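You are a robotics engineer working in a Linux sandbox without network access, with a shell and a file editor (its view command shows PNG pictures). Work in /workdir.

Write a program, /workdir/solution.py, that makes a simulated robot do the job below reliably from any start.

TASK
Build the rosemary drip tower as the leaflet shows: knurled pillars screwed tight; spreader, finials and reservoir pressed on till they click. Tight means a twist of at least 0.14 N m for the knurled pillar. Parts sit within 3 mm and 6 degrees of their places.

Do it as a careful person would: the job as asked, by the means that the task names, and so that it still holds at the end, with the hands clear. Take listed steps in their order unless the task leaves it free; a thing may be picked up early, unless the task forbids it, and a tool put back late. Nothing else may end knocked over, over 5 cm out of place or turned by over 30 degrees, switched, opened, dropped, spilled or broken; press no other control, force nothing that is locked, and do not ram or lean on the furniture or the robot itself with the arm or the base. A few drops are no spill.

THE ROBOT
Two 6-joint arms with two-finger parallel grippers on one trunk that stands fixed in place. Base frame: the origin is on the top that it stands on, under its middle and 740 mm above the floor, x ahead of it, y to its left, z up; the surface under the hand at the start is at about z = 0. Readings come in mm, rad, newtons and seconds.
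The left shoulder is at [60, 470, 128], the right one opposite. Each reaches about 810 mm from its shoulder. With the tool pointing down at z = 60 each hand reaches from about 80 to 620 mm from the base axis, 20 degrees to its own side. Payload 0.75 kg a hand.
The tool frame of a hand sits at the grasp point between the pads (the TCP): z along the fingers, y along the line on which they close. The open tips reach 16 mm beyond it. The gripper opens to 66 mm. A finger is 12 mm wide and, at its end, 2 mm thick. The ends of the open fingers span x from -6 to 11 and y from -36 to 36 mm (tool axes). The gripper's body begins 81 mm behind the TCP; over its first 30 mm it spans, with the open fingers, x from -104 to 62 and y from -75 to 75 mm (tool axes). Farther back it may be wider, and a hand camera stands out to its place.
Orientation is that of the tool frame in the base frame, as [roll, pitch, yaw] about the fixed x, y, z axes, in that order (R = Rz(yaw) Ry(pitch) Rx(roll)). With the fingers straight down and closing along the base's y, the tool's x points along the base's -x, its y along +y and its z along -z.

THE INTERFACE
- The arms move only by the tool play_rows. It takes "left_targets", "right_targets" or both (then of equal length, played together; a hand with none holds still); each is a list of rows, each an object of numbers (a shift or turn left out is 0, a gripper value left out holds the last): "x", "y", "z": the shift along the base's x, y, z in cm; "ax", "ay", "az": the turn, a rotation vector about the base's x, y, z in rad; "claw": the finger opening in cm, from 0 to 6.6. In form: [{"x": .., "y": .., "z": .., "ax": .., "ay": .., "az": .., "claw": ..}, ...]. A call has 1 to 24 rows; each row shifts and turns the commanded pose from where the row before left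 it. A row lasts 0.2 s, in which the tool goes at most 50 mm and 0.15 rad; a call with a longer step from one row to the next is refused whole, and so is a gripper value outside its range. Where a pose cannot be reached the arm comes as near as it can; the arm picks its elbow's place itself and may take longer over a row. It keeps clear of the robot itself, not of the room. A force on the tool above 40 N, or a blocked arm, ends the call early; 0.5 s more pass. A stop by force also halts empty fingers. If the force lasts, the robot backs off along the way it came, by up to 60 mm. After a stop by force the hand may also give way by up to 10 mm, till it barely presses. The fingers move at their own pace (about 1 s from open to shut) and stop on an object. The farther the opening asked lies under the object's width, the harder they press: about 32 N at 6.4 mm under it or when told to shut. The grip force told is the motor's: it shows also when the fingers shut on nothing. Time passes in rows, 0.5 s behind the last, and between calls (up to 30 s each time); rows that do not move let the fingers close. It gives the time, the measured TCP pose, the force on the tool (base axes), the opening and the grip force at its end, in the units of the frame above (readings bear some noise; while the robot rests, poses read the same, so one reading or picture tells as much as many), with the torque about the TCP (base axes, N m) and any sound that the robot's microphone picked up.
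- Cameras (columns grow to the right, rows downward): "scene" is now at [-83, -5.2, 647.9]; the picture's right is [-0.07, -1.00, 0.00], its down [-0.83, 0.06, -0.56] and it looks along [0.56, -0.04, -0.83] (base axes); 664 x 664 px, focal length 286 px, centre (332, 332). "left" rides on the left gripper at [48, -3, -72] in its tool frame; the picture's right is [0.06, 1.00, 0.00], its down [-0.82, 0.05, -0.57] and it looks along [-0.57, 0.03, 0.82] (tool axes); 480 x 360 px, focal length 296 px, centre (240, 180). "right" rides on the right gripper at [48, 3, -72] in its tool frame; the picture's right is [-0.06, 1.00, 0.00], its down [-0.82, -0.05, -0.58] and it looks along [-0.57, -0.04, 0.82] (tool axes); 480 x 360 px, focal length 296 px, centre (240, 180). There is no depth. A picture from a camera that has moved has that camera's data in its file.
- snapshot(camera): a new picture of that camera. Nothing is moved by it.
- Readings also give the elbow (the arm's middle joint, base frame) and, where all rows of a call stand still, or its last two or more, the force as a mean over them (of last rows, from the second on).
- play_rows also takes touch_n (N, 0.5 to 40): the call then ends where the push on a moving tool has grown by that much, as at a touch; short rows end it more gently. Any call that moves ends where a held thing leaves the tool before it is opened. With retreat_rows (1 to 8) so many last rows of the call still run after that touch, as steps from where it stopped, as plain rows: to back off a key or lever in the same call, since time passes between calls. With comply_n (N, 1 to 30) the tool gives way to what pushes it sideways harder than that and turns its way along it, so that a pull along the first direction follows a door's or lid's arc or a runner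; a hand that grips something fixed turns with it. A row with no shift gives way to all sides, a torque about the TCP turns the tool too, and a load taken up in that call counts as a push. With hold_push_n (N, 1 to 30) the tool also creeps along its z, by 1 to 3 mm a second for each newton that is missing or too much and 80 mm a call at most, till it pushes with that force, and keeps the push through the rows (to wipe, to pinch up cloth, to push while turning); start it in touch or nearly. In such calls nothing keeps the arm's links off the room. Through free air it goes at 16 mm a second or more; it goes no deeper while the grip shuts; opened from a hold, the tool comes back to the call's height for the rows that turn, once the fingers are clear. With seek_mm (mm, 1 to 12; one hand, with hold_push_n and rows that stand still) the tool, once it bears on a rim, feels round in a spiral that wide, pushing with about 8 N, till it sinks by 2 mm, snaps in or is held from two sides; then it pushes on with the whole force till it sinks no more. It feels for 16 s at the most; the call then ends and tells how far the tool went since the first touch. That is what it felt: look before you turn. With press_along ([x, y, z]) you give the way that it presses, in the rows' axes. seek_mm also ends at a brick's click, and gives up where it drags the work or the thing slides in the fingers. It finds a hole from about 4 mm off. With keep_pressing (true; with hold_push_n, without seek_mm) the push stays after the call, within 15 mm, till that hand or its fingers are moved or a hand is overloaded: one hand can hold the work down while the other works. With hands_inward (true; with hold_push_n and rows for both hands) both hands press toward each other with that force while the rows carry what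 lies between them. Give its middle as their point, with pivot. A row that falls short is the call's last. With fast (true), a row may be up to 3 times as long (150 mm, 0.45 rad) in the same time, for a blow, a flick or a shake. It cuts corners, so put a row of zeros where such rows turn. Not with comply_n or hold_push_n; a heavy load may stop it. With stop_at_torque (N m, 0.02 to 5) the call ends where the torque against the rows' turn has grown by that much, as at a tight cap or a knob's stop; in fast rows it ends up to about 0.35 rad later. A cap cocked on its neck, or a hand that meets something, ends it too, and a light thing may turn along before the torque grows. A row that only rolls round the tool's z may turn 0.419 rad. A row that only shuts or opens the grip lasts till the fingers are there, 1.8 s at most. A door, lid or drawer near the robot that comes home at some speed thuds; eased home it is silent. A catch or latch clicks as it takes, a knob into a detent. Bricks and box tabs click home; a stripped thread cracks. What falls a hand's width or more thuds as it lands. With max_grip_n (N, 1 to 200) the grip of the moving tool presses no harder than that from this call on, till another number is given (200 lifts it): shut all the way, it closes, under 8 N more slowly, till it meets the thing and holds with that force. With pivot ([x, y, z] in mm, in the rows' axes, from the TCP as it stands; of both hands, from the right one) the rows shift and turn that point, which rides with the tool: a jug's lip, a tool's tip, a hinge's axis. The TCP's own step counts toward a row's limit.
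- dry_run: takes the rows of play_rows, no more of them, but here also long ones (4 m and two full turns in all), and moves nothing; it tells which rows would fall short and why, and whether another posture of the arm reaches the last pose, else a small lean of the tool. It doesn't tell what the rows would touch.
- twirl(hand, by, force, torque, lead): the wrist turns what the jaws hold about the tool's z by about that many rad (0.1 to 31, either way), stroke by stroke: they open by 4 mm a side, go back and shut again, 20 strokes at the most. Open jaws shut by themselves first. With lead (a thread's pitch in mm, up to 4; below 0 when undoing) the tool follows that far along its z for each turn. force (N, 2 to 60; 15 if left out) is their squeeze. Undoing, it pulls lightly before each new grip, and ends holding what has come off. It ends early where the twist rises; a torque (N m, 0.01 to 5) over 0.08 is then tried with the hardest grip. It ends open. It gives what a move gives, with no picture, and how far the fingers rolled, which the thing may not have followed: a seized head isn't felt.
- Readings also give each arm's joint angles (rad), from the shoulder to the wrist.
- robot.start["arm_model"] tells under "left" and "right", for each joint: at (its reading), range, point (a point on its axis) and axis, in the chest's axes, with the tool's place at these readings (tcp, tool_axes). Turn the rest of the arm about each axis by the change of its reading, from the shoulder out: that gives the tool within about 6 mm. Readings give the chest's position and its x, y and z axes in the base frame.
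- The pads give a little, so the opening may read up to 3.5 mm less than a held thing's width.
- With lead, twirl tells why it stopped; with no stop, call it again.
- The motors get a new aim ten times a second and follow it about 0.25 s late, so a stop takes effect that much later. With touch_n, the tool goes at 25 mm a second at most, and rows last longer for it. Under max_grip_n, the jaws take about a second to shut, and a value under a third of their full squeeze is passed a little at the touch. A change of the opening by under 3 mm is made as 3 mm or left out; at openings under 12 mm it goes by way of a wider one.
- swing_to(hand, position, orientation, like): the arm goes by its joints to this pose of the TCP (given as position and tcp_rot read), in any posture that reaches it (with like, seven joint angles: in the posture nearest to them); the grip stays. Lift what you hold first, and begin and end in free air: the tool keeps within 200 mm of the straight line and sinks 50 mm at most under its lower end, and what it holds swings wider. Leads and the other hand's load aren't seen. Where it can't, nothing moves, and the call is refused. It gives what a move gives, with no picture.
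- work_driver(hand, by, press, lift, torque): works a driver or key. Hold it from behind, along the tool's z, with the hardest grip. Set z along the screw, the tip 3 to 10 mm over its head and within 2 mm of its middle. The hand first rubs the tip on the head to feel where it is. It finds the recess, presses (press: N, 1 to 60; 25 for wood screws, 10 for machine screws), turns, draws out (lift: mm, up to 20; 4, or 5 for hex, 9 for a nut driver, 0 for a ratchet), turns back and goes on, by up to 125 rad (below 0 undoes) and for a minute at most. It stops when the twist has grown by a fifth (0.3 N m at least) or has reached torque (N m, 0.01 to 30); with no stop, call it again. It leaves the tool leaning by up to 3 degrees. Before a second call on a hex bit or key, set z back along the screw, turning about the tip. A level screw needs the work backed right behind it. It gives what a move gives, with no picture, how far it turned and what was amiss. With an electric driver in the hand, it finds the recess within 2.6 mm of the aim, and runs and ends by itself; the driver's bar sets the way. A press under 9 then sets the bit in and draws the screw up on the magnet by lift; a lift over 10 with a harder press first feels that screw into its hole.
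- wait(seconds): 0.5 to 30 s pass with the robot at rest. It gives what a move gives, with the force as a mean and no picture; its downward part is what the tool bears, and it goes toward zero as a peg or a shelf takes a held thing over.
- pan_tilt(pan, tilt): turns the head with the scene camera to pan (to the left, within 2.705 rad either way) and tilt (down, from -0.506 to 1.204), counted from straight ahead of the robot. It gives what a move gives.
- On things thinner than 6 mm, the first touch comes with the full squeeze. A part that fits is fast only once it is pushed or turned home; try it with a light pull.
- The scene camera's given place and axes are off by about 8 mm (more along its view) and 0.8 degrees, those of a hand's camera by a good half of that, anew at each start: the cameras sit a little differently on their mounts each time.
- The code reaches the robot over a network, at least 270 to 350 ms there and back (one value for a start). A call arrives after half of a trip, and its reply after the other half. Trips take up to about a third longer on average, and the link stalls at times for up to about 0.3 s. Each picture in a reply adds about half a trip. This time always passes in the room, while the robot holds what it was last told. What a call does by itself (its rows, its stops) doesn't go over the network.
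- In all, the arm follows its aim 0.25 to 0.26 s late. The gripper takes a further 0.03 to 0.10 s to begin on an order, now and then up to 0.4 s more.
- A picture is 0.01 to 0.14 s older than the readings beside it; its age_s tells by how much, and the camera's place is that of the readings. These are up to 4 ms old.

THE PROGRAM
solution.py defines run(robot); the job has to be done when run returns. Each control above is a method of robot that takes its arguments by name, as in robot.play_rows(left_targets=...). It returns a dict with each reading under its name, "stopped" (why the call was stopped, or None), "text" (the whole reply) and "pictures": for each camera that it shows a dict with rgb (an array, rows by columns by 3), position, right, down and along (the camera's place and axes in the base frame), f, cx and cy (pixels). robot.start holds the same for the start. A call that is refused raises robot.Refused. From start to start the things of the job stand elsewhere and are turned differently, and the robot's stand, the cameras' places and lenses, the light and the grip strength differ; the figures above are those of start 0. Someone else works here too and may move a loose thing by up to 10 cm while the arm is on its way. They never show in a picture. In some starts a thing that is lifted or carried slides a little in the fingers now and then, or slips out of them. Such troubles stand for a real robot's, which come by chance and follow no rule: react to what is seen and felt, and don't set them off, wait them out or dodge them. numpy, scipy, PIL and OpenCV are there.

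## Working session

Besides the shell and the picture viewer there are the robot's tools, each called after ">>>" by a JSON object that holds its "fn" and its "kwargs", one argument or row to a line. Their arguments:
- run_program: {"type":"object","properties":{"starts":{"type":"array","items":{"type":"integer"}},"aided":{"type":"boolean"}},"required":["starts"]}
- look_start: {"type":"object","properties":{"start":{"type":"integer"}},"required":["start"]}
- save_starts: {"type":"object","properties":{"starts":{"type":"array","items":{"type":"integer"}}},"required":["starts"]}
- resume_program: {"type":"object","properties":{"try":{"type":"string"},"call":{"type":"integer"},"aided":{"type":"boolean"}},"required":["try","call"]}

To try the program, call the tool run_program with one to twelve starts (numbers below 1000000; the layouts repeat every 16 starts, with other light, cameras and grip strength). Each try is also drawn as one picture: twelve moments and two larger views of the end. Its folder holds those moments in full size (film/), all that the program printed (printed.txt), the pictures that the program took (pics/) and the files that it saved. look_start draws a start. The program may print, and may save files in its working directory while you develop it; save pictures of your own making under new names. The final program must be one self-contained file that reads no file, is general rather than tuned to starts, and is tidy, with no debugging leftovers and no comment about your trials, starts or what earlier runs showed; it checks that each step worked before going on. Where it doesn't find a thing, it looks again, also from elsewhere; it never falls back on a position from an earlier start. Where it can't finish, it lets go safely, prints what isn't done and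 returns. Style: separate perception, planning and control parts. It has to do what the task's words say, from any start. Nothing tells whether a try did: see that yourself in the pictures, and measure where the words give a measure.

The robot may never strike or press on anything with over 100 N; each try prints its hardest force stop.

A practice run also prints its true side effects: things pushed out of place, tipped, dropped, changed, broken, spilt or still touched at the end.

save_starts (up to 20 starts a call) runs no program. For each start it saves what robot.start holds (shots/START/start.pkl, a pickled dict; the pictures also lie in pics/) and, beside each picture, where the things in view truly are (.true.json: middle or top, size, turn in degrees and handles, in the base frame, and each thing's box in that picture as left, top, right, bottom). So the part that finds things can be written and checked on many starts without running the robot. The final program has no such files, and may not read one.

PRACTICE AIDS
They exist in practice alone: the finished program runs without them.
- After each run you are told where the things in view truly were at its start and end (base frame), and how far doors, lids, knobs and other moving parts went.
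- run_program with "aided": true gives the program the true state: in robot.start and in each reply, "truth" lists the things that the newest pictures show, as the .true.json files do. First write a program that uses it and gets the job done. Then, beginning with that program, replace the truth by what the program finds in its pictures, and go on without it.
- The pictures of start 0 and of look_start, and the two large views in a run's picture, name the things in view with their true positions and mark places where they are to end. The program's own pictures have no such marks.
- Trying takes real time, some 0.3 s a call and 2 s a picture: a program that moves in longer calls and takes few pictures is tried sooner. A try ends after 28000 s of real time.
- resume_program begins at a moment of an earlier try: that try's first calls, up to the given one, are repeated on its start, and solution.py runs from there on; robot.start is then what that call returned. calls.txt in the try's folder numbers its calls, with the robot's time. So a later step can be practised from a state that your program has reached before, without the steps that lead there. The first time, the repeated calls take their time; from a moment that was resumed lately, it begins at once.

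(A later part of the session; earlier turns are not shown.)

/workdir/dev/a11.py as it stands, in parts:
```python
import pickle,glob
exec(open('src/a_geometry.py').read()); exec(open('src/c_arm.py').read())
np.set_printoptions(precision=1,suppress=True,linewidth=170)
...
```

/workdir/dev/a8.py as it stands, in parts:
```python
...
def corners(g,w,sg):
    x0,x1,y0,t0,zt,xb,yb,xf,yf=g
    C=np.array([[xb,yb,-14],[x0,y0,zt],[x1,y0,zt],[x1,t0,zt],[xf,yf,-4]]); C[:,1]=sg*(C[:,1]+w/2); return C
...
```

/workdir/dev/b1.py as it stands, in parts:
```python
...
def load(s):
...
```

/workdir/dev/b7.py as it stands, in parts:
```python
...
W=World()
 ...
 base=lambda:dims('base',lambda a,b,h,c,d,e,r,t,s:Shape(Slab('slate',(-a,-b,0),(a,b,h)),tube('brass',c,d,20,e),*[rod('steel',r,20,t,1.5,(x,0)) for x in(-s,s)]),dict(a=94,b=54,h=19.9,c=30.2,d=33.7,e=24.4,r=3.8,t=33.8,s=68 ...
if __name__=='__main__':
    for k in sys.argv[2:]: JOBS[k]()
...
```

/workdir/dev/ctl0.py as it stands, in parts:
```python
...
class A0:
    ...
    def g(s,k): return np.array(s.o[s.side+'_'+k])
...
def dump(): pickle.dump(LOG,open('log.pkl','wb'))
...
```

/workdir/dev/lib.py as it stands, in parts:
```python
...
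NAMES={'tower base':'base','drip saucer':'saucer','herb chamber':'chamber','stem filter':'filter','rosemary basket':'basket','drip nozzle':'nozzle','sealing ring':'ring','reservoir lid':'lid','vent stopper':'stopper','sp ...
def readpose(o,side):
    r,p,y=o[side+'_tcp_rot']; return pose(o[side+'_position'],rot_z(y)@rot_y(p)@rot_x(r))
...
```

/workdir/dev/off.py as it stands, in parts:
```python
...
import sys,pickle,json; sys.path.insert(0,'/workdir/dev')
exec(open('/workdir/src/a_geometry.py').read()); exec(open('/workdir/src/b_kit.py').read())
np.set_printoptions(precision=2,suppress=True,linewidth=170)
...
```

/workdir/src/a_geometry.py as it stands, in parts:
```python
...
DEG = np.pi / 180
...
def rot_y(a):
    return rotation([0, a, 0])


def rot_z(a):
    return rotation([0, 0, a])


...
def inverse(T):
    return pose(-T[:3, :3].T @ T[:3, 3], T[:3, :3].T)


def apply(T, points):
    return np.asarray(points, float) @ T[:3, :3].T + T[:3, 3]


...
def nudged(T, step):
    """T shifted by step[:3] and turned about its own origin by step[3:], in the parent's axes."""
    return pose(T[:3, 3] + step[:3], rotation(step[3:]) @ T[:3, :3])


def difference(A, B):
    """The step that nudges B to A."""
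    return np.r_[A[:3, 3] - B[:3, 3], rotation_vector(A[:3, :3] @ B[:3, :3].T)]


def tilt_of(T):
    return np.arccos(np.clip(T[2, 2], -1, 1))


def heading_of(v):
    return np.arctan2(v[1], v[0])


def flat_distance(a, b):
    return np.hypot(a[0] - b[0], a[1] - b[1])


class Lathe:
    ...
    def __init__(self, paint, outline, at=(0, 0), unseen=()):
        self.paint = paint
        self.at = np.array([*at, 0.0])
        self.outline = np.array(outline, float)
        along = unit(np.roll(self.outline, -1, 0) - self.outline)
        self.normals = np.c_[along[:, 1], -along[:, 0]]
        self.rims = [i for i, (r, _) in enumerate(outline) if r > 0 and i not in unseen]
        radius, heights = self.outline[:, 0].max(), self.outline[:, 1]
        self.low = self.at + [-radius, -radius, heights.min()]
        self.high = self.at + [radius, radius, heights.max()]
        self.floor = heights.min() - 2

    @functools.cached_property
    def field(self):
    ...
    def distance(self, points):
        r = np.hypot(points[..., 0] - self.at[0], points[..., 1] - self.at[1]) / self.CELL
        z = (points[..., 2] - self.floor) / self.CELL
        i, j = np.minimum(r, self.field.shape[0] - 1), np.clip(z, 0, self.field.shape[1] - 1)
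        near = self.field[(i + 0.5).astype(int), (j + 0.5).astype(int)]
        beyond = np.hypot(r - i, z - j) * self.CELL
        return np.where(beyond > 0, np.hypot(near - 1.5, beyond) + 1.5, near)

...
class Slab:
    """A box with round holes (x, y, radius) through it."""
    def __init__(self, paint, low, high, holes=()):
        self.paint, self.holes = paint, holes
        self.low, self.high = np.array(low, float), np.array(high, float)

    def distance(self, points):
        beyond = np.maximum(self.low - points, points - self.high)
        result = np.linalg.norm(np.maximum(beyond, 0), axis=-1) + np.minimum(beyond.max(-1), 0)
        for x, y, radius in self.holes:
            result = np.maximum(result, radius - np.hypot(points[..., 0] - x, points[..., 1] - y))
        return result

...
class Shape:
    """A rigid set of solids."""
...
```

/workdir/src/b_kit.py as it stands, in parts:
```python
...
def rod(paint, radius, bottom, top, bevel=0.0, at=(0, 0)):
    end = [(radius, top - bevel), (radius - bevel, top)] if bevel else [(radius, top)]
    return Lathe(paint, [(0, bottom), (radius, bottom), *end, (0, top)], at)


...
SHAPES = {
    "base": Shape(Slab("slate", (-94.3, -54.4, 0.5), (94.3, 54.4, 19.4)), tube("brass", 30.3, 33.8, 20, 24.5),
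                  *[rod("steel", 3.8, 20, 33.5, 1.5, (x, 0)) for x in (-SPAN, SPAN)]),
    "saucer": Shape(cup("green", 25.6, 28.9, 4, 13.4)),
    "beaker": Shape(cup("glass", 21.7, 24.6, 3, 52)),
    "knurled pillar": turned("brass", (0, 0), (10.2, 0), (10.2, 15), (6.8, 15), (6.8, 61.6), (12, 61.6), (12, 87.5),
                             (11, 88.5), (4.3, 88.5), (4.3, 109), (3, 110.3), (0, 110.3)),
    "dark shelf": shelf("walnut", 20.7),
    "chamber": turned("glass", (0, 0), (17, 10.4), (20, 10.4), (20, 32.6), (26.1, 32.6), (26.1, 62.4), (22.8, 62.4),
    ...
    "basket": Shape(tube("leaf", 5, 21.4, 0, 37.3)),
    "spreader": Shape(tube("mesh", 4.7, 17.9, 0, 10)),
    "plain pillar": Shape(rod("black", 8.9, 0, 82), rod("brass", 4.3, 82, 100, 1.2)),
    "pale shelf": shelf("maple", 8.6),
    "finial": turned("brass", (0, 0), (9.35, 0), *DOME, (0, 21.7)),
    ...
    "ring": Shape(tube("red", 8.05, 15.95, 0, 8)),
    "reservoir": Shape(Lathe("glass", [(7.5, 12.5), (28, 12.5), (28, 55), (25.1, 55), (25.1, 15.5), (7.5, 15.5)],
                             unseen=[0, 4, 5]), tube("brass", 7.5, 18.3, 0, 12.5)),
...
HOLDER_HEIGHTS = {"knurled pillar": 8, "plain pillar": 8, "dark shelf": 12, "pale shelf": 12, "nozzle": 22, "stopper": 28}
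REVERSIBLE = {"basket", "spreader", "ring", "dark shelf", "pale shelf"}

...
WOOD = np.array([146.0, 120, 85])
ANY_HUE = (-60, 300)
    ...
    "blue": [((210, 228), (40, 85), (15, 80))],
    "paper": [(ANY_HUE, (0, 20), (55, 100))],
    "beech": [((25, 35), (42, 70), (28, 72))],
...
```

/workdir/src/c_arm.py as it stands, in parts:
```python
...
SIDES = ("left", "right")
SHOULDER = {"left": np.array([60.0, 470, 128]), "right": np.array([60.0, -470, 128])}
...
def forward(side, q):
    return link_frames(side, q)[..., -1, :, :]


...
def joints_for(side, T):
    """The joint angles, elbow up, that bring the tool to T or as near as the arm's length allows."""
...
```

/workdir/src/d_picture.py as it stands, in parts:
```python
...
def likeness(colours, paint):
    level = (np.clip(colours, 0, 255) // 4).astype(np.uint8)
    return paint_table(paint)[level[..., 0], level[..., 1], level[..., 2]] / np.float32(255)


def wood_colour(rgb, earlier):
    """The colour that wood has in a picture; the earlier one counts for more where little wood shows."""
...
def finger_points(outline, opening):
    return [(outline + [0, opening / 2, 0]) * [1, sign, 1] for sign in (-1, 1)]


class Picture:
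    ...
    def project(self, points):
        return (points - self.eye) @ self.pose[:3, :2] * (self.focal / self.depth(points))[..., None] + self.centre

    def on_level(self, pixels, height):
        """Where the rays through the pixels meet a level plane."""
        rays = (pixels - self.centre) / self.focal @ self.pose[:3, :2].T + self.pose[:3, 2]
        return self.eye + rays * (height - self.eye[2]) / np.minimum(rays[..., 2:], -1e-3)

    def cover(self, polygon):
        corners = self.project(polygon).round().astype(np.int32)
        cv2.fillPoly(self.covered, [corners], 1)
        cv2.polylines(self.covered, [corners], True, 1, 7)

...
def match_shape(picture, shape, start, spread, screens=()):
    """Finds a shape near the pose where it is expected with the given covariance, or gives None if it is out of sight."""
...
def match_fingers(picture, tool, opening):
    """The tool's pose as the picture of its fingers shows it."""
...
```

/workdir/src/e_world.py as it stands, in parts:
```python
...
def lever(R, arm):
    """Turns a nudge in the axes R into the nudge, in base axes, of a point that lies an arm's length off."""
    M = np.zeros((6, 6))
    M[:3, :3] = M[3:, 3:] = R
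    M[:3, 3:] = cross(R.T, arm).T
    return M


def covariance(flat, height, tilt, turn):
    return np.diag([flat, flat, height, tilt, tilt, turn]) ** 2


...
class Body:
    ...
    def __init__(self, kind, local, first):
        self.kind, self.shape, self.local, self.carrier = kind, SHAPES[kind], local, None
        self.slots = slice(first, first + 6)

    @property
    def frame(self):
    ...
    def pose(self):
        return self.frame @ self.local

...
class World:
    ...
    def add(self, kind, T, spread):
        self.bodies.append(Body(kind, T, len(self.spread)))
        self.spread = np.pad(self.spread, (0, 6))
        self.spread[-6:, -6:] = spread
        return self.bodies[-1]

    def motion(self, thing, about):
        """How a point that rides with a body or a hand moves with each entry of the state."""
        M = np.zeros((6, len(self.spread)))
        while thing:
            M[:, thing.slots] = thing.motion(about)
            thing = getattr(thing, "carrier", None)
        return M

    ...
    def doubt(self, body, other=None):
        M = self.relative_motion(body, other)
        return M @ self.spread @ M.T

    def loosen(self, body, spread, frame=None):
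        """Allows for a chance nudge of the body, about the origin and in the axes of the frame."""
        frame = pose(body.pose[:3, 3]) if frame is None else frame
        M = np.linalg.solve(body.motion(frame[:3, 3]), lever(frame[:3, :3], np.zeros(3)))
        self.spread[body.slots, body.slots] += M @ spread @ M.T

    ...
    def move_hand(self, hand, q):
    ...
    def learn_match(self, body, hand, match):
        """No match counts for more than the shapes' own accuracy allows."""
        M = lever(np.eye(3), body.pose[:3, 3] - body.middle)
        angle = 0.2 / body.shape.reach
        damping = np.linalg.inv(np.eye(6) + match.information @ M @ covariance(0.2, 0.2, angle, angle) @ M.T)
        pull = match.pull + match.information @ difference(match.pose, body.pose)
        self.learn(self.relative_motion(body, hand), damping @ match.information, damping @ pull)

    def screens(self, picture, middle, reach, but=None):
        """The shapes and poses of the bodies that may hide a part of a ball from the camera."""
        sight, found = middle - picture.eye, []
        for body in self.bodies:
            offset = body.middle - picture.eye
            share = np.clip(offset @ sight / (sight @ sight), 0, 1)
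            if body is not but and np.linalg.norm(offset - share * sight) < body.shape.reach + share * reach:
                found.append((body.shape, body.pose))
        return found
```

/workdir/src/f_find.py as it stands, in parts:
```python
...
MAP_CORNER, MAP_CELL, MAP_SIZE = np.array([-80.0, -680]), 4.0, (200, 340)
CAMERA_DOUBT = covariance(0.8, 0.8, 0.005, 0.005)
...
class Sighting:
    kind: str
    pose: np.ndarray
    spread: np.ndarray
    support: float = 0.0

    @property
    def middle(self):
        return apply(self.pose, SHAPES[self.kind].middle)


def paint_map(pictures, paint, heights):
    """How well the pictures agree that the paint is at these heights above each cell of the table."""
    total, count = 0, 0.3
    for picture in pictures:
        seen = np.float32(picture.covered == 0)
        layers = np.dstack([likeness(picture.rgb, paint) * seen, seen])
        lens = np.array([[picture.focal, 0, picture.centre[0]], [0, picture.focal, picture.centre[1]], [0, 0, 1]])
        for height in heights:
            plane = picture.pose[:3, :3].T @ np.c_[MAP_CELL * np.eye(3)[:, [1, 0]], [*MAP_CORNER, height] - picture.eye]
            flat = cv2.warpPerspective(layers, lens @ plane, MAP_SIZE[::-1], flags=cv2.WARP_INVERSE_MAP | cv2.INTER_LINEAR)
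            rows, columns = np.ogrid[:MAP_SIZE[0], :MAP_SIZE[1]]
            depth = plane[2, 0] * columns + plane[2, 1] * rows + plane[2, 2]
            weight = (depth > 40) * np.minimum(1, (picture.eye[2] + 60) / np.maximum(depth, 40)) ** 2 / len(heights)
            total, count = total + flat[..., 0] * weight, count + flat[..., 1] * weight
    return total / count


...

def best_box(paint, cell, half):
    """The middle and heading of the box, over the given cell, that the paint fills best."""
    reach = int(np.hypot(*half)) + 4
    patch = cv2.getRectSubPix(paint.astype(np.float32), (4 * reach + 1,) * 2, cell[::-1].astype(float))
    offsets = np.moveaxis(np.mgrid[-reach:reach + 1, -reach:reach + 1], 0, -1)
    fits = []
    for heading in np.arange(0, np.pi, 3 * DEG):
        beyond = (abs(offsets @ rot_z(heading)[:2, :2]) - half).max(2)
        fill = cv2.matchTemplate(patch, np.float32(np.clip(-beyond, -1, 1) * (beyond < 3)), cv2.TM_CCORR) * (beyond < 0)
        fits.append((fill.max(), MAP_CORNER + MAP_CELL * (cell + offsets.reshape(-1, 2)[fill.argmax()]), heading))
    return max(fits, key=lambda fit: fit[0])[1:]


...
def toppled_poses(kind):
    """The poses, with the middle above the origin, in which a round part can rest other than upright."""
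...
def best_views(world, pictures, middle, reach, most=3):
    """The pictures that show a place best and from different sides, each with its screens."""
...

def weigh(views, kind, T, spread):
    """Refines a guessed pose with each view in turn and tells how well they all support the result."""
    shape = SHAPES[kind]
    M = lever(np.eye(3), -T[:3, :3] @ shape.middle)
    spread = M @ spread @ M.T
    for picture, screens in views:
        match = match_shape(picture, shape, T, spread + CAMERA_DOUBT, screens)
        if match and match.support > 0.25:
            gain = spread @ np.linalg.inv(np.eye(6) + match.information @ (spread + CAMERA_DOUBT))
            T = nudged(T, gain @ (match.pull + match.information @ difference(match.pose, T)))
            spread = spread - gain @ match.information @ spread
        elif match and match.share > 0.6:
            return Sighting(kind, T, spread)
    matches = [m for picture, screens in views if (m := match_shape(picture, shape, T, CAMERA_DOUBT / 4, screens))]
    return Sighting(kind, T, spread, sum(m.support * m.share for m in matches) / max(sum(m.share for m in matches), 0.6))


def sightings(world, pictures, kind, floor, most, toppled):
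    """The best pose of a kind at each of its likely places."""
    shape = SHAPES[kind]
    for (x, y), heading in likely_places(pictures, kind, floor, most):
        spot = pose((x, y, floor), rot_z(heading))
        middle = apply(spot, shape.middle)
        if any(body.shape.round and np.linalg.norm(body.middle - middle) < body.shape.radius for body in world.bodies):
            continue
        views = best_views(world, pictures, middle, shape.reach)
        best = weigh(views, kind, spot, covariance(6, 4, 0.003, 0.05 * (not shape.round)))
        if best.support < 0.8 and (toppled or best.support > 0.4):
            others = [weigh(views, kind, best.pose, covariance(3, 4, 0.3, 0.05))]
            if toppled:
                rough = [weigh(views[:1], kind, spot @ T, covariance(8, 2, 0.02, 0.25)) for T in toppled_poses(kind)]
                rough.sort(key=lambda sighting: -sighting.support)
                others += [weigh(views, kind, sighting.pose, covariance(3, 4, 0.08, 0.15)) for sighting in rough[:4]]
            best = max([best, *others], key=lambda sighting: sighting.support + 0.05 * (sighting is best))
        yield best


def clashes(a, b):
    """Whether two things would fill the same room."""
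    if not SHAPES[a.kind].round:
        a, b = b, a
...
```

```bash
cd /workdir
python3 - <<'E'
import sys; sys.path.insert(0,'dev')
from lib import *
for s,pts in ((5,[(600,187),(200,243),(650,183),(872,522),(500,595),(640,400),(652,370),(690,368),(195,490),(180,545),(400,515),(467,512),(690,495),(715,552)]),(14,[(1500-896,202),(1100-896,215),(1580-896,202),(1757-896,612),(1400-896,630)])):
    e=pickle.load(open(f'runs/012_start{s}/log.pkl','rb'))[1]; p=Picture(e['pic'],WOOD); print(s,p.on_level(np.array(pts)/1.35+[0,60],0)[:,:2].round().tolist())
E
python3 - <<'E'
s=open('src/f_find.py').read()
i=s.index('def paint_map'); j=s.index('def best_box')
s=s[:i]+'''def unexplained(world, picture):
    """The pixels that show neither the fingers nor a known thing in its own paint."""
    free = np.float32(picture.covered == 0)
    for body in world.present():
        for solid, points in zip(body.shape.solids, (apply(body.pose, s.corners) for s in body.shape.solids)):
            if solid.paint != "beech" and picture.depth(points).min() > 20:
                hull = cv2.convexHull(picture.project(points).round().astype(np.int32))
                (left, top), (right, bottom) = np.clip([hull[:, 0].min(0) - 2, hull[:, 0].max(0) + 3], 0, picture.size)
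                if right > left and bottom > top:
                    inside = cv2.fillConvexPoly(np.zeros((bottom - top, right - left), np.uint8), hull - [left, top], 1)
                    own = cv2.dilate(inside, None) & (likeness(picture.rgb[top:bottom, left:right], solid.paint) > 0.1)
                    free[top:bottom, left:right] *= 1 - own
    return free


def paint_map(world, pictures, paint, heights):
    """How well the pictures agree that the paint is at these heights above each cell of the table."""
    total, count = 0, 0.3
    rows, columns = np.ogrid[:MAP_SIZE[0], :MAP_SIZE[1]]
    for picture in pictures:
        seen = unexplained(world, picture)
        layers = np.dstack([likeness(picture.rgb, paint) * seen, seen])
        lens = np.array([[picture.focal, 0, picture.centre[0]], [0, picture.focal, picture.centre[1]], [0, 0, 1]])
        flat = 0
        for height in heights:
            plane = picture.pose[:3, :3].T @ np.c_[MAP_CELL * np.eye(3)[:, [1, 0]], [*MAP_CORNER, height] - picture.eye]
            flat = flat + cv2.warpPerspective(layers, lens @ plane, MAP_SIZE[::-1],
                                              flags=cv2.WARP_INVERSE_MAP | cv2.INTER_LINEAR)
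        depth = np.float32(plane[2, 0] * columns + plane[2, 1] * rows + plane[2, 2])
        weight = (depth > 40) * (300 / np.maximum(depth, 300)) ** 2 / len(heights)
        total, count = total + flat[..., 0] * weight, count + flat[..., 1] * weight
    return total / count


def likely_places(world, pictures, kind, floor):
    """Where blobs of the kind's paint and size lie, the clearest first, each with its heading."""
    solid = SHAPES[kind].solids[0]
    bulk = solid.corners[solid.corners[:, 0] > 0.8 * solid.high[0], 2]
    paint = paint_map(world, pictures, solid.paint, floor + bulk.min() + np.ptp(bulk) * np.array([0.15, 0.5, 0.9]))
    size = min(solid.high[1] * 1.5, solid.high[0]) / MAP_CELL
    blobs = cv2.GaussianBlur(paint, (0, 0), size / 2) - cv2.GaussianBlur(paint, (0, 0), 1.5 * size)
    peaks = np.argwhere((blobs == ndimage.maximum_filter(blobs, int(2 * size) + 3)) & (blobs > 0.04))
    for cell in sorted(peaks, key=lambda cell: -blobs[tuple(cell)]):
        cell, heading = (cell, 0) if SHAPES[kind].round else best_box(paint, cell, solid.high[:2] / MAP_CELL)
        spot = pose((*(MAP_CORNER + MAP_CELL * cell), floor), rot_z(heading))
        if not any(clashes(Sighting(kind, spot), body) for body in world.present()):
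            yield spot


'''+s[j:]
s=s.replace("fits.append((fill.max(), MAP_CORNER + MAP_CELL * (cell + offsets.reshape(-1, 2)[fill.argmax()]), heading))","fits.append((fill.max(), cell + offsets.reshape(-1, 2)[fill.argmax()], heading))")
s=s.replace("    spread: np.ndarray\n","    spread: np.ndarray = None\n")
i=s.index('def weigh')
s=s[:i]+'''def weigh(views, kind, T, spread):
    """Refines a guessed pose with each view in turn and tells how well they all support the result."""
    shape = SHAPES[kind]
    M = lever(np.eye(3), -T[:3, :3] @ shape.middle)
    spread, misses = M @ spread @ M.T, 0
    for picture, screens in views:
        match = match_shape(picture, shape, T, spread + CAMERA_DOUBT, screens)
        if match and match.support > 0.33:
            gain = spread @ np.linalg.inv(np.eye(6) + match.information @ (spread + CAMERA_DOUBT))
            T = nudged(T, gain @ (match.pull + match.information @ difference(match.pose, T)))
            spread = spread - gain @ match.information @ spread
        elif (misses := misses + 1) == min(2, len(views)):
            return Sighting(kind, T, spread)
    matches = [m for picture, screens in views if (m := match_shape(picture, shape, T, CAMERA_DOUBT / 2, screens))]
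    weights = [m.support * m.share for m in matches]
    return Sighting(kind, T, spread, np.dot(weights, [m.support for m in matches]) / max(sum(weights), 0.45))


def sighting_at(world, pictures, kind, spot, toppled):
    """The pose of a kind near a spot that the pictures support best; upright counts as likelier."""
    shape = SHAPES[kind]
    views = best_views(world, pictures, apply(spot, shape.middle), shape.reach)
    upright = weigh(views, kind, spot, covariance(6, 4, 0.002, 0.05 * (not shape.round)))
    others = []
    if 0.4 < upright.support < 0.82:
        others.append(weigh(views, kind, upright.pose, covariance(3, 4, 0.3, 0.05)))
    if toppled and upright.support < 0.75:
        rough = [weigh(views[:1], kind, spot @ T, covariance(8, 2, 0.02, 0.2)) for T in toppled_poses(kind)]
        rough.sort(key=lambda sighting: -sighting.support)
        others += [weigh(views, kind, guess.pose, covariance(3, 4, 0.08, 0.15)) for guess in rough[:4] if guess.support]
    return max([upright, *others], key=lambda sighting: sighting.support + 0.05 * (sighting is upright))


def clashes(a, b):
    """Whether two things would fill the same room."""
    if b.kind in HOLDERS:
        return False
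    middle, shape = apply(inverse(b.pose), a.middle), SHAPES[b.kind]
    if shape.round and shape.radius < 40:
        return np.hypot(*middle[:2]) < shape.radius + 6 and -4 < middle[2] < shape.height + 2
    return shape.distance(middle) < 1


'''
open('src/f_find.py','w').write(s)
s=open('src/a_geometry.py').read()
s=s.replace('''        self.floor = heights.min() - 2
''','''        self.floor = heights.min() - 2
        self.corners = self.at + [(r * np.cos(a), r * np.sin(a), z) for r, z in outline for a in np.arange(16) * np.pi / 8]
''').replace('''np.array(high, float)
''','''np.array(high, float)
        self.corners = np.array(list(itertools.product(*zip(self.low, self.high))))
''')
open('src/a_geometry.py','w').write(s)
s=open('src/b_kit.py').read()
s=s.replace('''298))),
}''','''298))),
    "pole": Shape(rod("grey", 56, 0, 78), rod("grey", 36, 78, 230)),
    "arm stand": Shape(rod("grey", 106, 0, 20), rod("grey", 75, 20, 150), Slab("grey", (-200, -55, 0), (0, 55, 85))),
    "head": Shape(rod("grey", 1, -2, -1)),
}''').replace('''    "paper":''','''    "grey": [(ANY_HUE, (0, 30), (0, 80))],
    "paper":''').replace('REVERSIBLE =','HOLDERS = {"board", "rack", "rails"}\nREVERSIBLE =')
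open('src/b_kit.py','w').write(s)
s=open('src/e_world.py').read()
s=s.replace('''        self.slots = slice(first, first + 6)
''','''        self.slots = slice(first, first + 6)
        self.lost = False
''').replace('''    def motion(self, thing, about):''','''    def present(self):
        return [body for body in self.bodies if not body.lost and body.kind != "head"]

    def all_of(self, kind):
        return [body for body in self.bodies if body.kind == kind]

    def put(self, body, T, spread, carrier=None):
        """Forgets all that was known of a body's pose, and sets it anew."""
        body.carrier, body.lost = carrier, False
        body.local = inverse(body.frame) @ T
        self.spread[body.slots] = self.spread[:, body.slots] = 0
        self.loosen(body, spread)

    def motion(self, thing, about):''').replace('''        for body in self.bodies:
            offset''','''        for body in self.present():
            offset''')
open('src/e_world.py','w').write(s)
E
cat > src/g_sight.py <<'E'
# ======================================================================================
# Perception: keeping the world in step with the pictures
# ======================================================================================

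SEEN, UNSEEN = 0.52, 0.36
SEARCH_ORDER = ("dark shelf", "pale shelf", "plain pillar", "plain pillar", "knurled pillar", "knurled pillar",
                "stopper", "nozzle", "basket", "reservoir", "chamber", "beaker", "saucer", "lid", "ring",
                "finial", "finial", "spreader", "filter")
# Where the parts stand in their holders.
HOLDER_PLACES = {"board": [("plain pillar", 75, -70), ("plain pillar", 0, -70),
                           ("knurled pillar", 75, 0), ("knurled pillar", 75, 70)],
                 "rack": [("nozzle", 0, 0), ("stopper", 60, 0)],
                 "rails": [("dark shelf", 0, 0), ("pale shelf", 0, 76)]}


class Sight:
    def __init__(self, robot, world):
        self.robot, self.world = robot, world
        self.wood = dict.fromkeys((*SIDES, "scene"), WOOD)
        self.mounts = {side: [] for side in SIDES}
        self.head = world.add("head", Picture(robot.start["pictures"]["scene"], WOOD).pose, covariance(9, 9, 0.015, 0.015))
        self.head.mount = np.eye(4)
        world.add("pole", np.eye(4), 0)
        for side in SIDES:
            world.add("arm stand", pose(SHOULDER[side] * [1, 1, 0]), 0)

    def take(self, camera):
        shot = self.robot.snapshot(camera=camera)["pictures"][camera]
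        self.wood[camera] = wood_colour(shot["rgb"], self.wood[camera])
        picture = Picture(shot, self.wood[camera])
        picture.holder = self.world.hands.get(camera, self.head)
        if camera in SIDES:
            self.note_fingers(picture, picture.holder)
        picture.pose = picture.holder.pose @ picture.holder.mount
        return picture

    def note_fingers(self, picture, hand):
        """The first pictures of the open fingers tell how the camera sits on the hand."""
        picture.q, mounts = hand.q, self.mounts[hand.side]
        if len(mounts) < 9 and (match := match_fingers(picture, forward(hand.side, hand.q), hand.opening)):
            mounts.append(inverse(match.pose) @ picture.pose)
            hand.mount = nudged(mounts[0], np.median([difference(mount, mounts[0]) for mount in mounts], 0))
        picture.pose = hand.mount
        for finger in finger_points(FINGER_COVER, hand.opening):
            picture.cover(finger)

    def match(self, picture, body, slack=0):
        picture.pose = picture.holder.pose @ picture.holder.mount
        M = lever(np.eye(3), body.pose[:3, 3] - body.middle)
        spread = self.world.doubt(body, picture.holder) + M @ (slack + np.zeros((6, 6))) @ M.T
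        return match_shape(picture, body.shape, body.pose, spread,
                           self.world.screens(picture, body.middle, body.shape.reach, body))

    def track(self, picture, body, slack=None):
        """Learns from the body's match. Given a slack, it also tries whether the body has moved by that much."""
        match = self.match(picture, body)
        if match and slack is not None:
            moved = self.match(picture, body, slack)
            if moved and moved.share > 0.35 and moved.support > max(SEEN, match.support + 0.1):
                self.world.loosen(body, slack, pose(body.middle))
                match = moved
        if match and match.support > SEEN - 0.1 * match.share and match.count >= 20:
            self.world.learn_match(body, picture.holder, match)
            picture.pose = picture.holder.pose @ picture.holder.mount
        return match

    def in_view(self, picture, farthest):
        """The kit's parts that may show in a picture, those that look largest first."""
        rated = []
        for body in self.world.present():
            depth = picture.depth(body.middle)
            size = picture.focal * body.shape.reach / depth
            inside = np.all(abs(picture.project(body.middle) - picture.centre) < picture.size / 2 + size / 2)
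            if body.kind in (*SEARCH_ORDER, "base") and 30 < depth < farthest and inside:
                rated.append((size, body))
        return [body for _, body in sorted(rated, key=lambda pair: -pair[0])]

    def review(self, pictures, bodies=None):
        """Learns from pictures that were taken earlier."""
        now = {hand: hand.q for hand in self.world.hands.values()}
        for picture in pictures:
            if picture.holder in now:
                self.world.move_hand(picture.holder, picture.q)
            picture.pose = picture.holder.pose @ picture.holder.mount
            for body in self.in_view(picture, 520 if picture.holder in now else 1000):
                if bodies is None or body in bodies:
                    self.track(picture, body)
        for hand, q in now.items():
            self.world.move_hand(hand, q)

    def find(self, pictures, kind, floor=None, toppled=False):
        """The sightings of a kind at places that no known thing takes, the best first."""
        floor = HOLDER_HEIGHTS.get(kind, 2) if floor is None else floor
        spots = itertools.islice(likely_places(self.world, pictures, kind, floor), 8)
        found = [sighting_at(self.world, pictures, kind, spot, toppled) for spot in spots]
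        return sorted((s for s in found if not any(clashes(s, body) for body in self.world.present())),
                      key=lambda sighting: -sighting.support)

    def find_base(self, picture):
        found = self.find([picture], "base", 0)
        if found and found[0].support > UNSEEN:
            T = found[0].pose
            return self.world.add("base", pose(T[:3, 3] * [1, 1, 0], rot_z(heading_of(T[:, 0]))), covariance(12, 0, 0, 0.03))

    def find_leaflet(self, picture):
        """The leaflet is the sheet of paper nearest to straight ahead; its lower edge rests on the table."""
        paper = cv2.morphologyEx(np.uint8(likeness(picture.rgb, "paper") > 0.5), cv2.MORPH_CLOSE, np.ones((3, 3)))
        paper = cv2.morphologyEx(np.uint8(ndimage.binary_fill_holes(paper)), cv2.MORPH_OPEN, np.ones((25, 25)))
        feet = []
        for contour in cv2.findContours(paper, cv2.RETR_EXTERNAL, cv2.CHAIN_APPROX_NONE)[0]:
            middle = picture.on_level(contour[:, 0].mean(0), 135)
            if cv2.contourArea(contour) > 4000 and middle[0] > 300:
                feet.append((middle[0] - 78, middle[1], 0))
        if feet:
            T = pose(min(feet, key=lambda foot: abs(foot[1])), rot_y(30 * DEG))
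            match = match_shape(picture, SHAPES["leaflet"], T, covariance(25, 1, 0.01, 0.02))
            return self.world.add("leaflet", match.pose if match else T, covariance(12, 1, 0.01, 0.02))

    def add_holders(self):
        """Puts each holder under those of its parts that have been found."""
        for holder, places in HOLDER_PLACES.items():
            pairs = [(np.array([x, y, 0]), body.pose[:3, 3] * [1, 1, 0])
                     for kind, x, y in places for body in self.world.all_of(kind)]
            guesses = [pose(there, rot_z(heading_of(yonder - there) - heading_of(b - a))) @ pose(-a)
                       for (a, there), (b, yonder) in itertools.combinations(pairs, 2)
                       if flat_distance(a, b) > 1 and abs(flat_distance(a, b) - flat_distance(there, yonder)) < 6]
            if guesses and not self.world.all_of(holder):
                self.world.add(holder, min(guesses, key=lambda T: sum(min(flat_distance(apply(T, a), there), 10)
                                                                      for a, there in pairs)), 0)

    def take_stock(self, pictures):
        """Adds all parts to the world; those that no picture shows well count as lost."""
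        missed = []
        for kinds in (SEARCH_ORDER[:8], SEARCH_ORDER[8:]):
            new = []
            for kind in kinds:
                found = self.find(pictures, kind)
                if found and found[0].support > SEEN:
                    new.append(self.world.add(kind, found[0].pose, prior_of(found[0])))
                else:
                    missed.append(kind)
            self.review(pictures, new)
            self.add_holders()
        for kind in missed:
            self.world.add(kind, np.eye(4), 0).lost = True


def prior_of(sighting):
    level = tilt_of(sighting.pose) < 0.01
    return covariance(3, 3, 0.002 if level else 0.08, 0 if level and SHAPES[sighting.kind].round else 0.08)


E
cat > dev/b9.py <<'E'
from lib import *
class Fake:
    def __init__(s,L): s.start=L[0]['read']
    def snapshot(s,camera): return {'pictures':{camera:s.e['pic']}}
def survey(s):
    L=pickle.load(open(f'/workdir/runs/012_start{s}/log.pkl','rb')); R=Fake(L); W=World(); S=Sight(R,W); R.e=L[1]; sc=S.take('scene'); base=S.find_base(sc); lf=S.find_leaflet(sc); V=[];C=[]
    for e in L[2:-1]:
        R.e=e; h=W.hands[e['side']]; W.move_hand(h,joints_for(h.side,readpose(e['read'],h.side))); (C if e['tag']=='cal' else V).append(S.take(h.side))
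    S.review(C+V+[sc]); S.track(sc,lf); S.take_stock(C+V+[sc]); return L,W,S,C+V+[sc]
if __name__=='__main__':
  for s in map(int,sys.argv[1:]):
    t0=time.time(); L,W,S,P=survey(s); out=[]
    for b in W.bodies:
        if b.lost:
            f=S.find(P,b.kind,2,True); out.append('LOST '+b.kind+str([(round(g.support,2),g.middle.round().tolist(),round(tilt_of(g.pose)/DEG)) for g in f[:2]]).replace('np.float64',''))
    E=[]
    for t in L[0]['read']['truth']:
        B=[b for b in W.all_of(NAMES.get(t['name'],t['name'])) if not b.lost]
        if B:
            b=min(B,key=lambda b:np.linalg.norm(b.middle-t['centre'])); d=b.middle-t['centre']; E.append(d-(W.all_of('base')[0].middle-L[0]['read']['truth'][0]['centre']))
            if np.linalg.norm(E[-1])>4 or abs(d[2])>1.5 or abs(tilt_of(b.pose)/DEG-t['tilt'])>4: out.append(f'{b.kind}{E[-1]} tilt {tilt_of(b.pose)/DEG:.0f}/{t["tilt"]}')
    print(s,round(time.time()-t0),np.median(abs(np.array(E)),0),'leaf',W.all_of('leaflet')[0].pose[:3,3].round(),[k for k in HOLDERS if not W.all_of(k)],[(b.kind,b.middle.round().tolist(),round(tilt_of(b.pose)/DEG)) for b in W.present() if b.kind in('spreader','reservoir','finial')],*out)
    pickle.dump(W,open(f'/tmp/w{s}.pkl','wb'))
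E
(python3 dev/b9.py 0 1 2 4 5 7 > /tmp/o1 2>&1 &  python3 dev/b9.py 9 10 11 12 14 15 > /tmp/o2 2>&1; wait); cat /tmp/o1 /tmp/o2 | sed 's/\.0,/,/g;s/\.0\]/]/g'
```

```text
5 [[698.0, -542.0], [673.0, 421.0], [690.0, -672.0], [-124.0, -668.0], [-118.0, -83.0], [131.0, -401.0], [184.0, -448.0], [176.0, -520.0], [108.0, 361.0], [29.0, 372.0], [13.0, 44.0], [-1.0, -59.0], [-38.0, -412.0], [-121.0, -410.0]]
14 [[661.0, -384.0], [655.0, 501.0], [653.0, -564.0], [-138.0, -552.0], [-139.0, -75.0]]
0 17 [0.58 0.64 1.16] leaf [526. -11.   4.] [] [('reservoir', [362, -206, 26], 0), ('finial', [112, 338, 9], 0), ('finial', [105, 93, 10], 0), ('spreader', [179, 287, 4], 0)] chamber[ 0.86 -1.86 -2.75] tilt 0/0 basket[ 1.3   0.26 -2.41] tilt 0/0 nozzle[ 0.18 -1.46 -1.59] tilt 0/0 ring[ 0.27  0.58 -1.53] tilt 21/22 stopper[-0.4  -1.63 -2.22] tilt 0/0
1 18 [0.95 0.62 1.19] leaf [532. -12.   4.] [] [('reservoir', [293, -356, 27], 0), ('finial', [130, -4, 10], 0), ('finial', [224, 127, 10], 0), ('spreader', [182, -84, 4], 0)] chamber[-0.29 -0.81 -1.75] tilt 0/0 ring[ 1.3   0.21 -1.97] tilt 19/20 lid[-1.21 -1.2  -2.13] tilt 0/0 stopper[-0.8  -0.74 -1.99] tilt 0/0 knurled pillar[ 3.46  0.42 -2.51] tilt 0/0
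2 17 [0.78 0.54 1.  ] leaf [ 478. -108.    3.] [] [('reservoir', [234, -403, 26], 0), ('finial', [218, 80, 17], 0), ('finial', [78, 141, 10], 0), ('spreader', [120, -42, 4], 0)] basket[-0.36  1.53 -1.62] tilt 0/0
4 17 [1.58 1.34 0.95] leaf [529.  36.   2.] [] [('reservoir', [200, -280, 27], 0), ('finial', [179, 157, 9], 0), ('finial', [141, 53, 10], 0), ('spreader', [205, 207, 4], 0)] basket[ 4.03 -0.33 -2.1 ] tilt 0/0 ring[ 3.1  -1.27 -1.54] tilt 0/0 lid[-0.59 -2.89 -2.86] tilt 0/0 finial[ 1.79  1.27 -1.66] tilt 0/0
5 16 [1.24 1.19 1.72] leaf [475. -60.   4.] [] [('reservoir', [287, -233, 26], 0), ('finial', [35, 105, 10], 0), ('finial', [353, 301, 9], 0), ('spreader', [220, 270, 12], 0)] beaker[ 2.5  -1.52  3.94] tilt 0/0 plain pillar[ 0.23  1.94 -1.61] tilt 0/0 dark shelf[ 1.2   1.04 -1.56] tilt 0/0 pale shelf[ 1.51  1.38 -1.98] tilt 0/0 chamber[ 3.26  2.06 -2.39] tilt 0/0 basket[-1.28  0.58 -2.28] tilt 0/0 nozzle[ 3.24  0.96 -2.59] tilt 0/0 ring[ 0.19  3.17 -3.  ] tilt 0/0 lid[ 2.41 -1.7  -2.08] tilt 0/0 stopper[ 3.54  0.75 -1.68] tilt 0/0 knurled pillar[-1.05  2.37 -1.75] tilt 0/0
7 12 [0.45 0.82 1.07] leaf [471.  42.   5.] [] [('reservoir', [244, -97, 26], 0), ('finial', [84, 241, 10], 0), ('finial', [237, 400, 7], 15), ('spreader', [120, 302, 3], 0)] filter[-348.97 -368.5     5.41] tilt 6/0 basket[-0.4   0.88 -2.3 ] tilt 0/0 ring[ 0.12  0.86 -2.04] tilt 0/0 lid[ 0.52 -1.77 -1.56] tilt 0/0 finial[-0.28  1.66 -1.63] tilt 15/90
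9 18 [0.76 0.91 1.22] leaf [531. -13.   4.] [] [('reservoir', [534, -411, 26], 0), ('finial', [496, 150, 9], 0), ('finial', [198, 92, 9], 0), ('spreader', [349, -165, 4], 0)] chamber[ 0.81 -1.29 -2.  ] tilt 0/0 basket[ 0.88  1.21 -2.36] tilt 0/0 nozzle[ 0.37 -0.46 -1.77] tilt 0/0 ring[ 0.01  2.03 -1.85] tilt 0/0 lid[ 0.2  -0.88 -1.92] tilt 0/0 stopper[ 1.6  -0.85 -1.67] tilt 12/0 finial[ 2.74  0.54 -2.28] tilt 0/0
10 17 [0.59 0.49 1.66] leaf [523. -13.   1.] [] [('reservoir', [529, -278, 26], 0), ('finial', [279, 264, 17], 0), ('finial', [530, 354, 9], 0), ('spreader', [169, 302, 4], 0)] pale shelf[ 0.71  0.04 -1.59] tilt 0/0 chamber[-0.92 -1.35 -2.13] tilt 0/0 basket[ 0.32  0.76 -1.73] tilt 0/0 nozzle[-0.59 -0.72 -1.85] tilt 0/0 ring[ 1.66  0.29 -4.71] tilt 0/0 lid[-0.21 -1.71 -2.77] tilt 0/0 stopper[ 0.27 -0.6  -1.87] tilt 0/0 knurled pillar[ 0.99  0.49 -1.86] tilt 0/0 finial[ 0.59  0.96 -2.11] tilt 0/0
11 17 [0.91 0.8  1.27] leaf [525. -11.   4.] [] [('reservoir', [347, -219, 26], 0), ('finial', [214, 359, 10], 0), ('finial', [489, 280, 8], 0), ('spreader', [483, 218, 3], 0)] pale shelf[ 0.95  0.06 -1.53] tilt 0/0 chamber[ 1.69 -0.05 -2.72] tilt 0/0 basket[ 1.61  1.13 -2.55] tilt 0/0 nozzle[ 0.81 -0.71 -2.04] tilt 0/0 lid[ 1.51 -0.95 -2.82] tilt 0/0 stopper[ 0.88 -0.67 -2.47] tilt 0/0
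12 16 [0.95 1.01 1.19] leaf [521. -58.   2.] [] [('reservoir', [273, -193, 26], 0), ('finial', [280, 312, 6], 0), ('finial', [416, 61, 10], 0), ('spreader', [365, 307, 3], 0)] basket[-0.76  0.65 -1.5 ] tilt 0/0 nozzle[ 1.98  0.88 -1.55] tilt 0/0 lid[ 4.18  2.53 -4.55] tilt 0/0
14 18 [0.59 0.86 1.42] leaf [472.  22.   3.] [] [('reservoir', [152, 97, 26], 0), ('finial', [68, 338, 9], 0), ('finial', [138, 312, 9], 0), ('spreader', [510, 343, 3], 0)] basket[ 0.45 -0.44 -2.06] tilt 0/0 nozzle[ 0.06 -1.53 -1.71] tilt 0/0 ring[ 1.55  0.23 -2.17] tilt 0/0 lid[ 0.63 -1.36 -2.29] tilt 0/0 stopper[ 0.01 -0.81 -2.04] tilt 0/0 finial[ 0.57  1.05 -1.58] tilt 0/0
15 12 [1.42 1.21 1.  ] leaf [517. -15.   5.] [] [('reservoir', [288, -266, 26], 0), ('finial', [223, 222, 10], 0), ('finial', [108, 16, 10], 0), ('spreader', [164, 83, 4], 0)] saucer[-3.39 -2.42 -0.43] tilt 0/0 basket[ 3.55 -1.16 -1.74] tilt 0/0 nozzle[-1.04 -2.98 -1.61] tilt 0/0 lid[-1.17 -0.18 -2.07] tilt 0/0 stopper[-1.66 -3.16 -2.01] tilt 0/0
```

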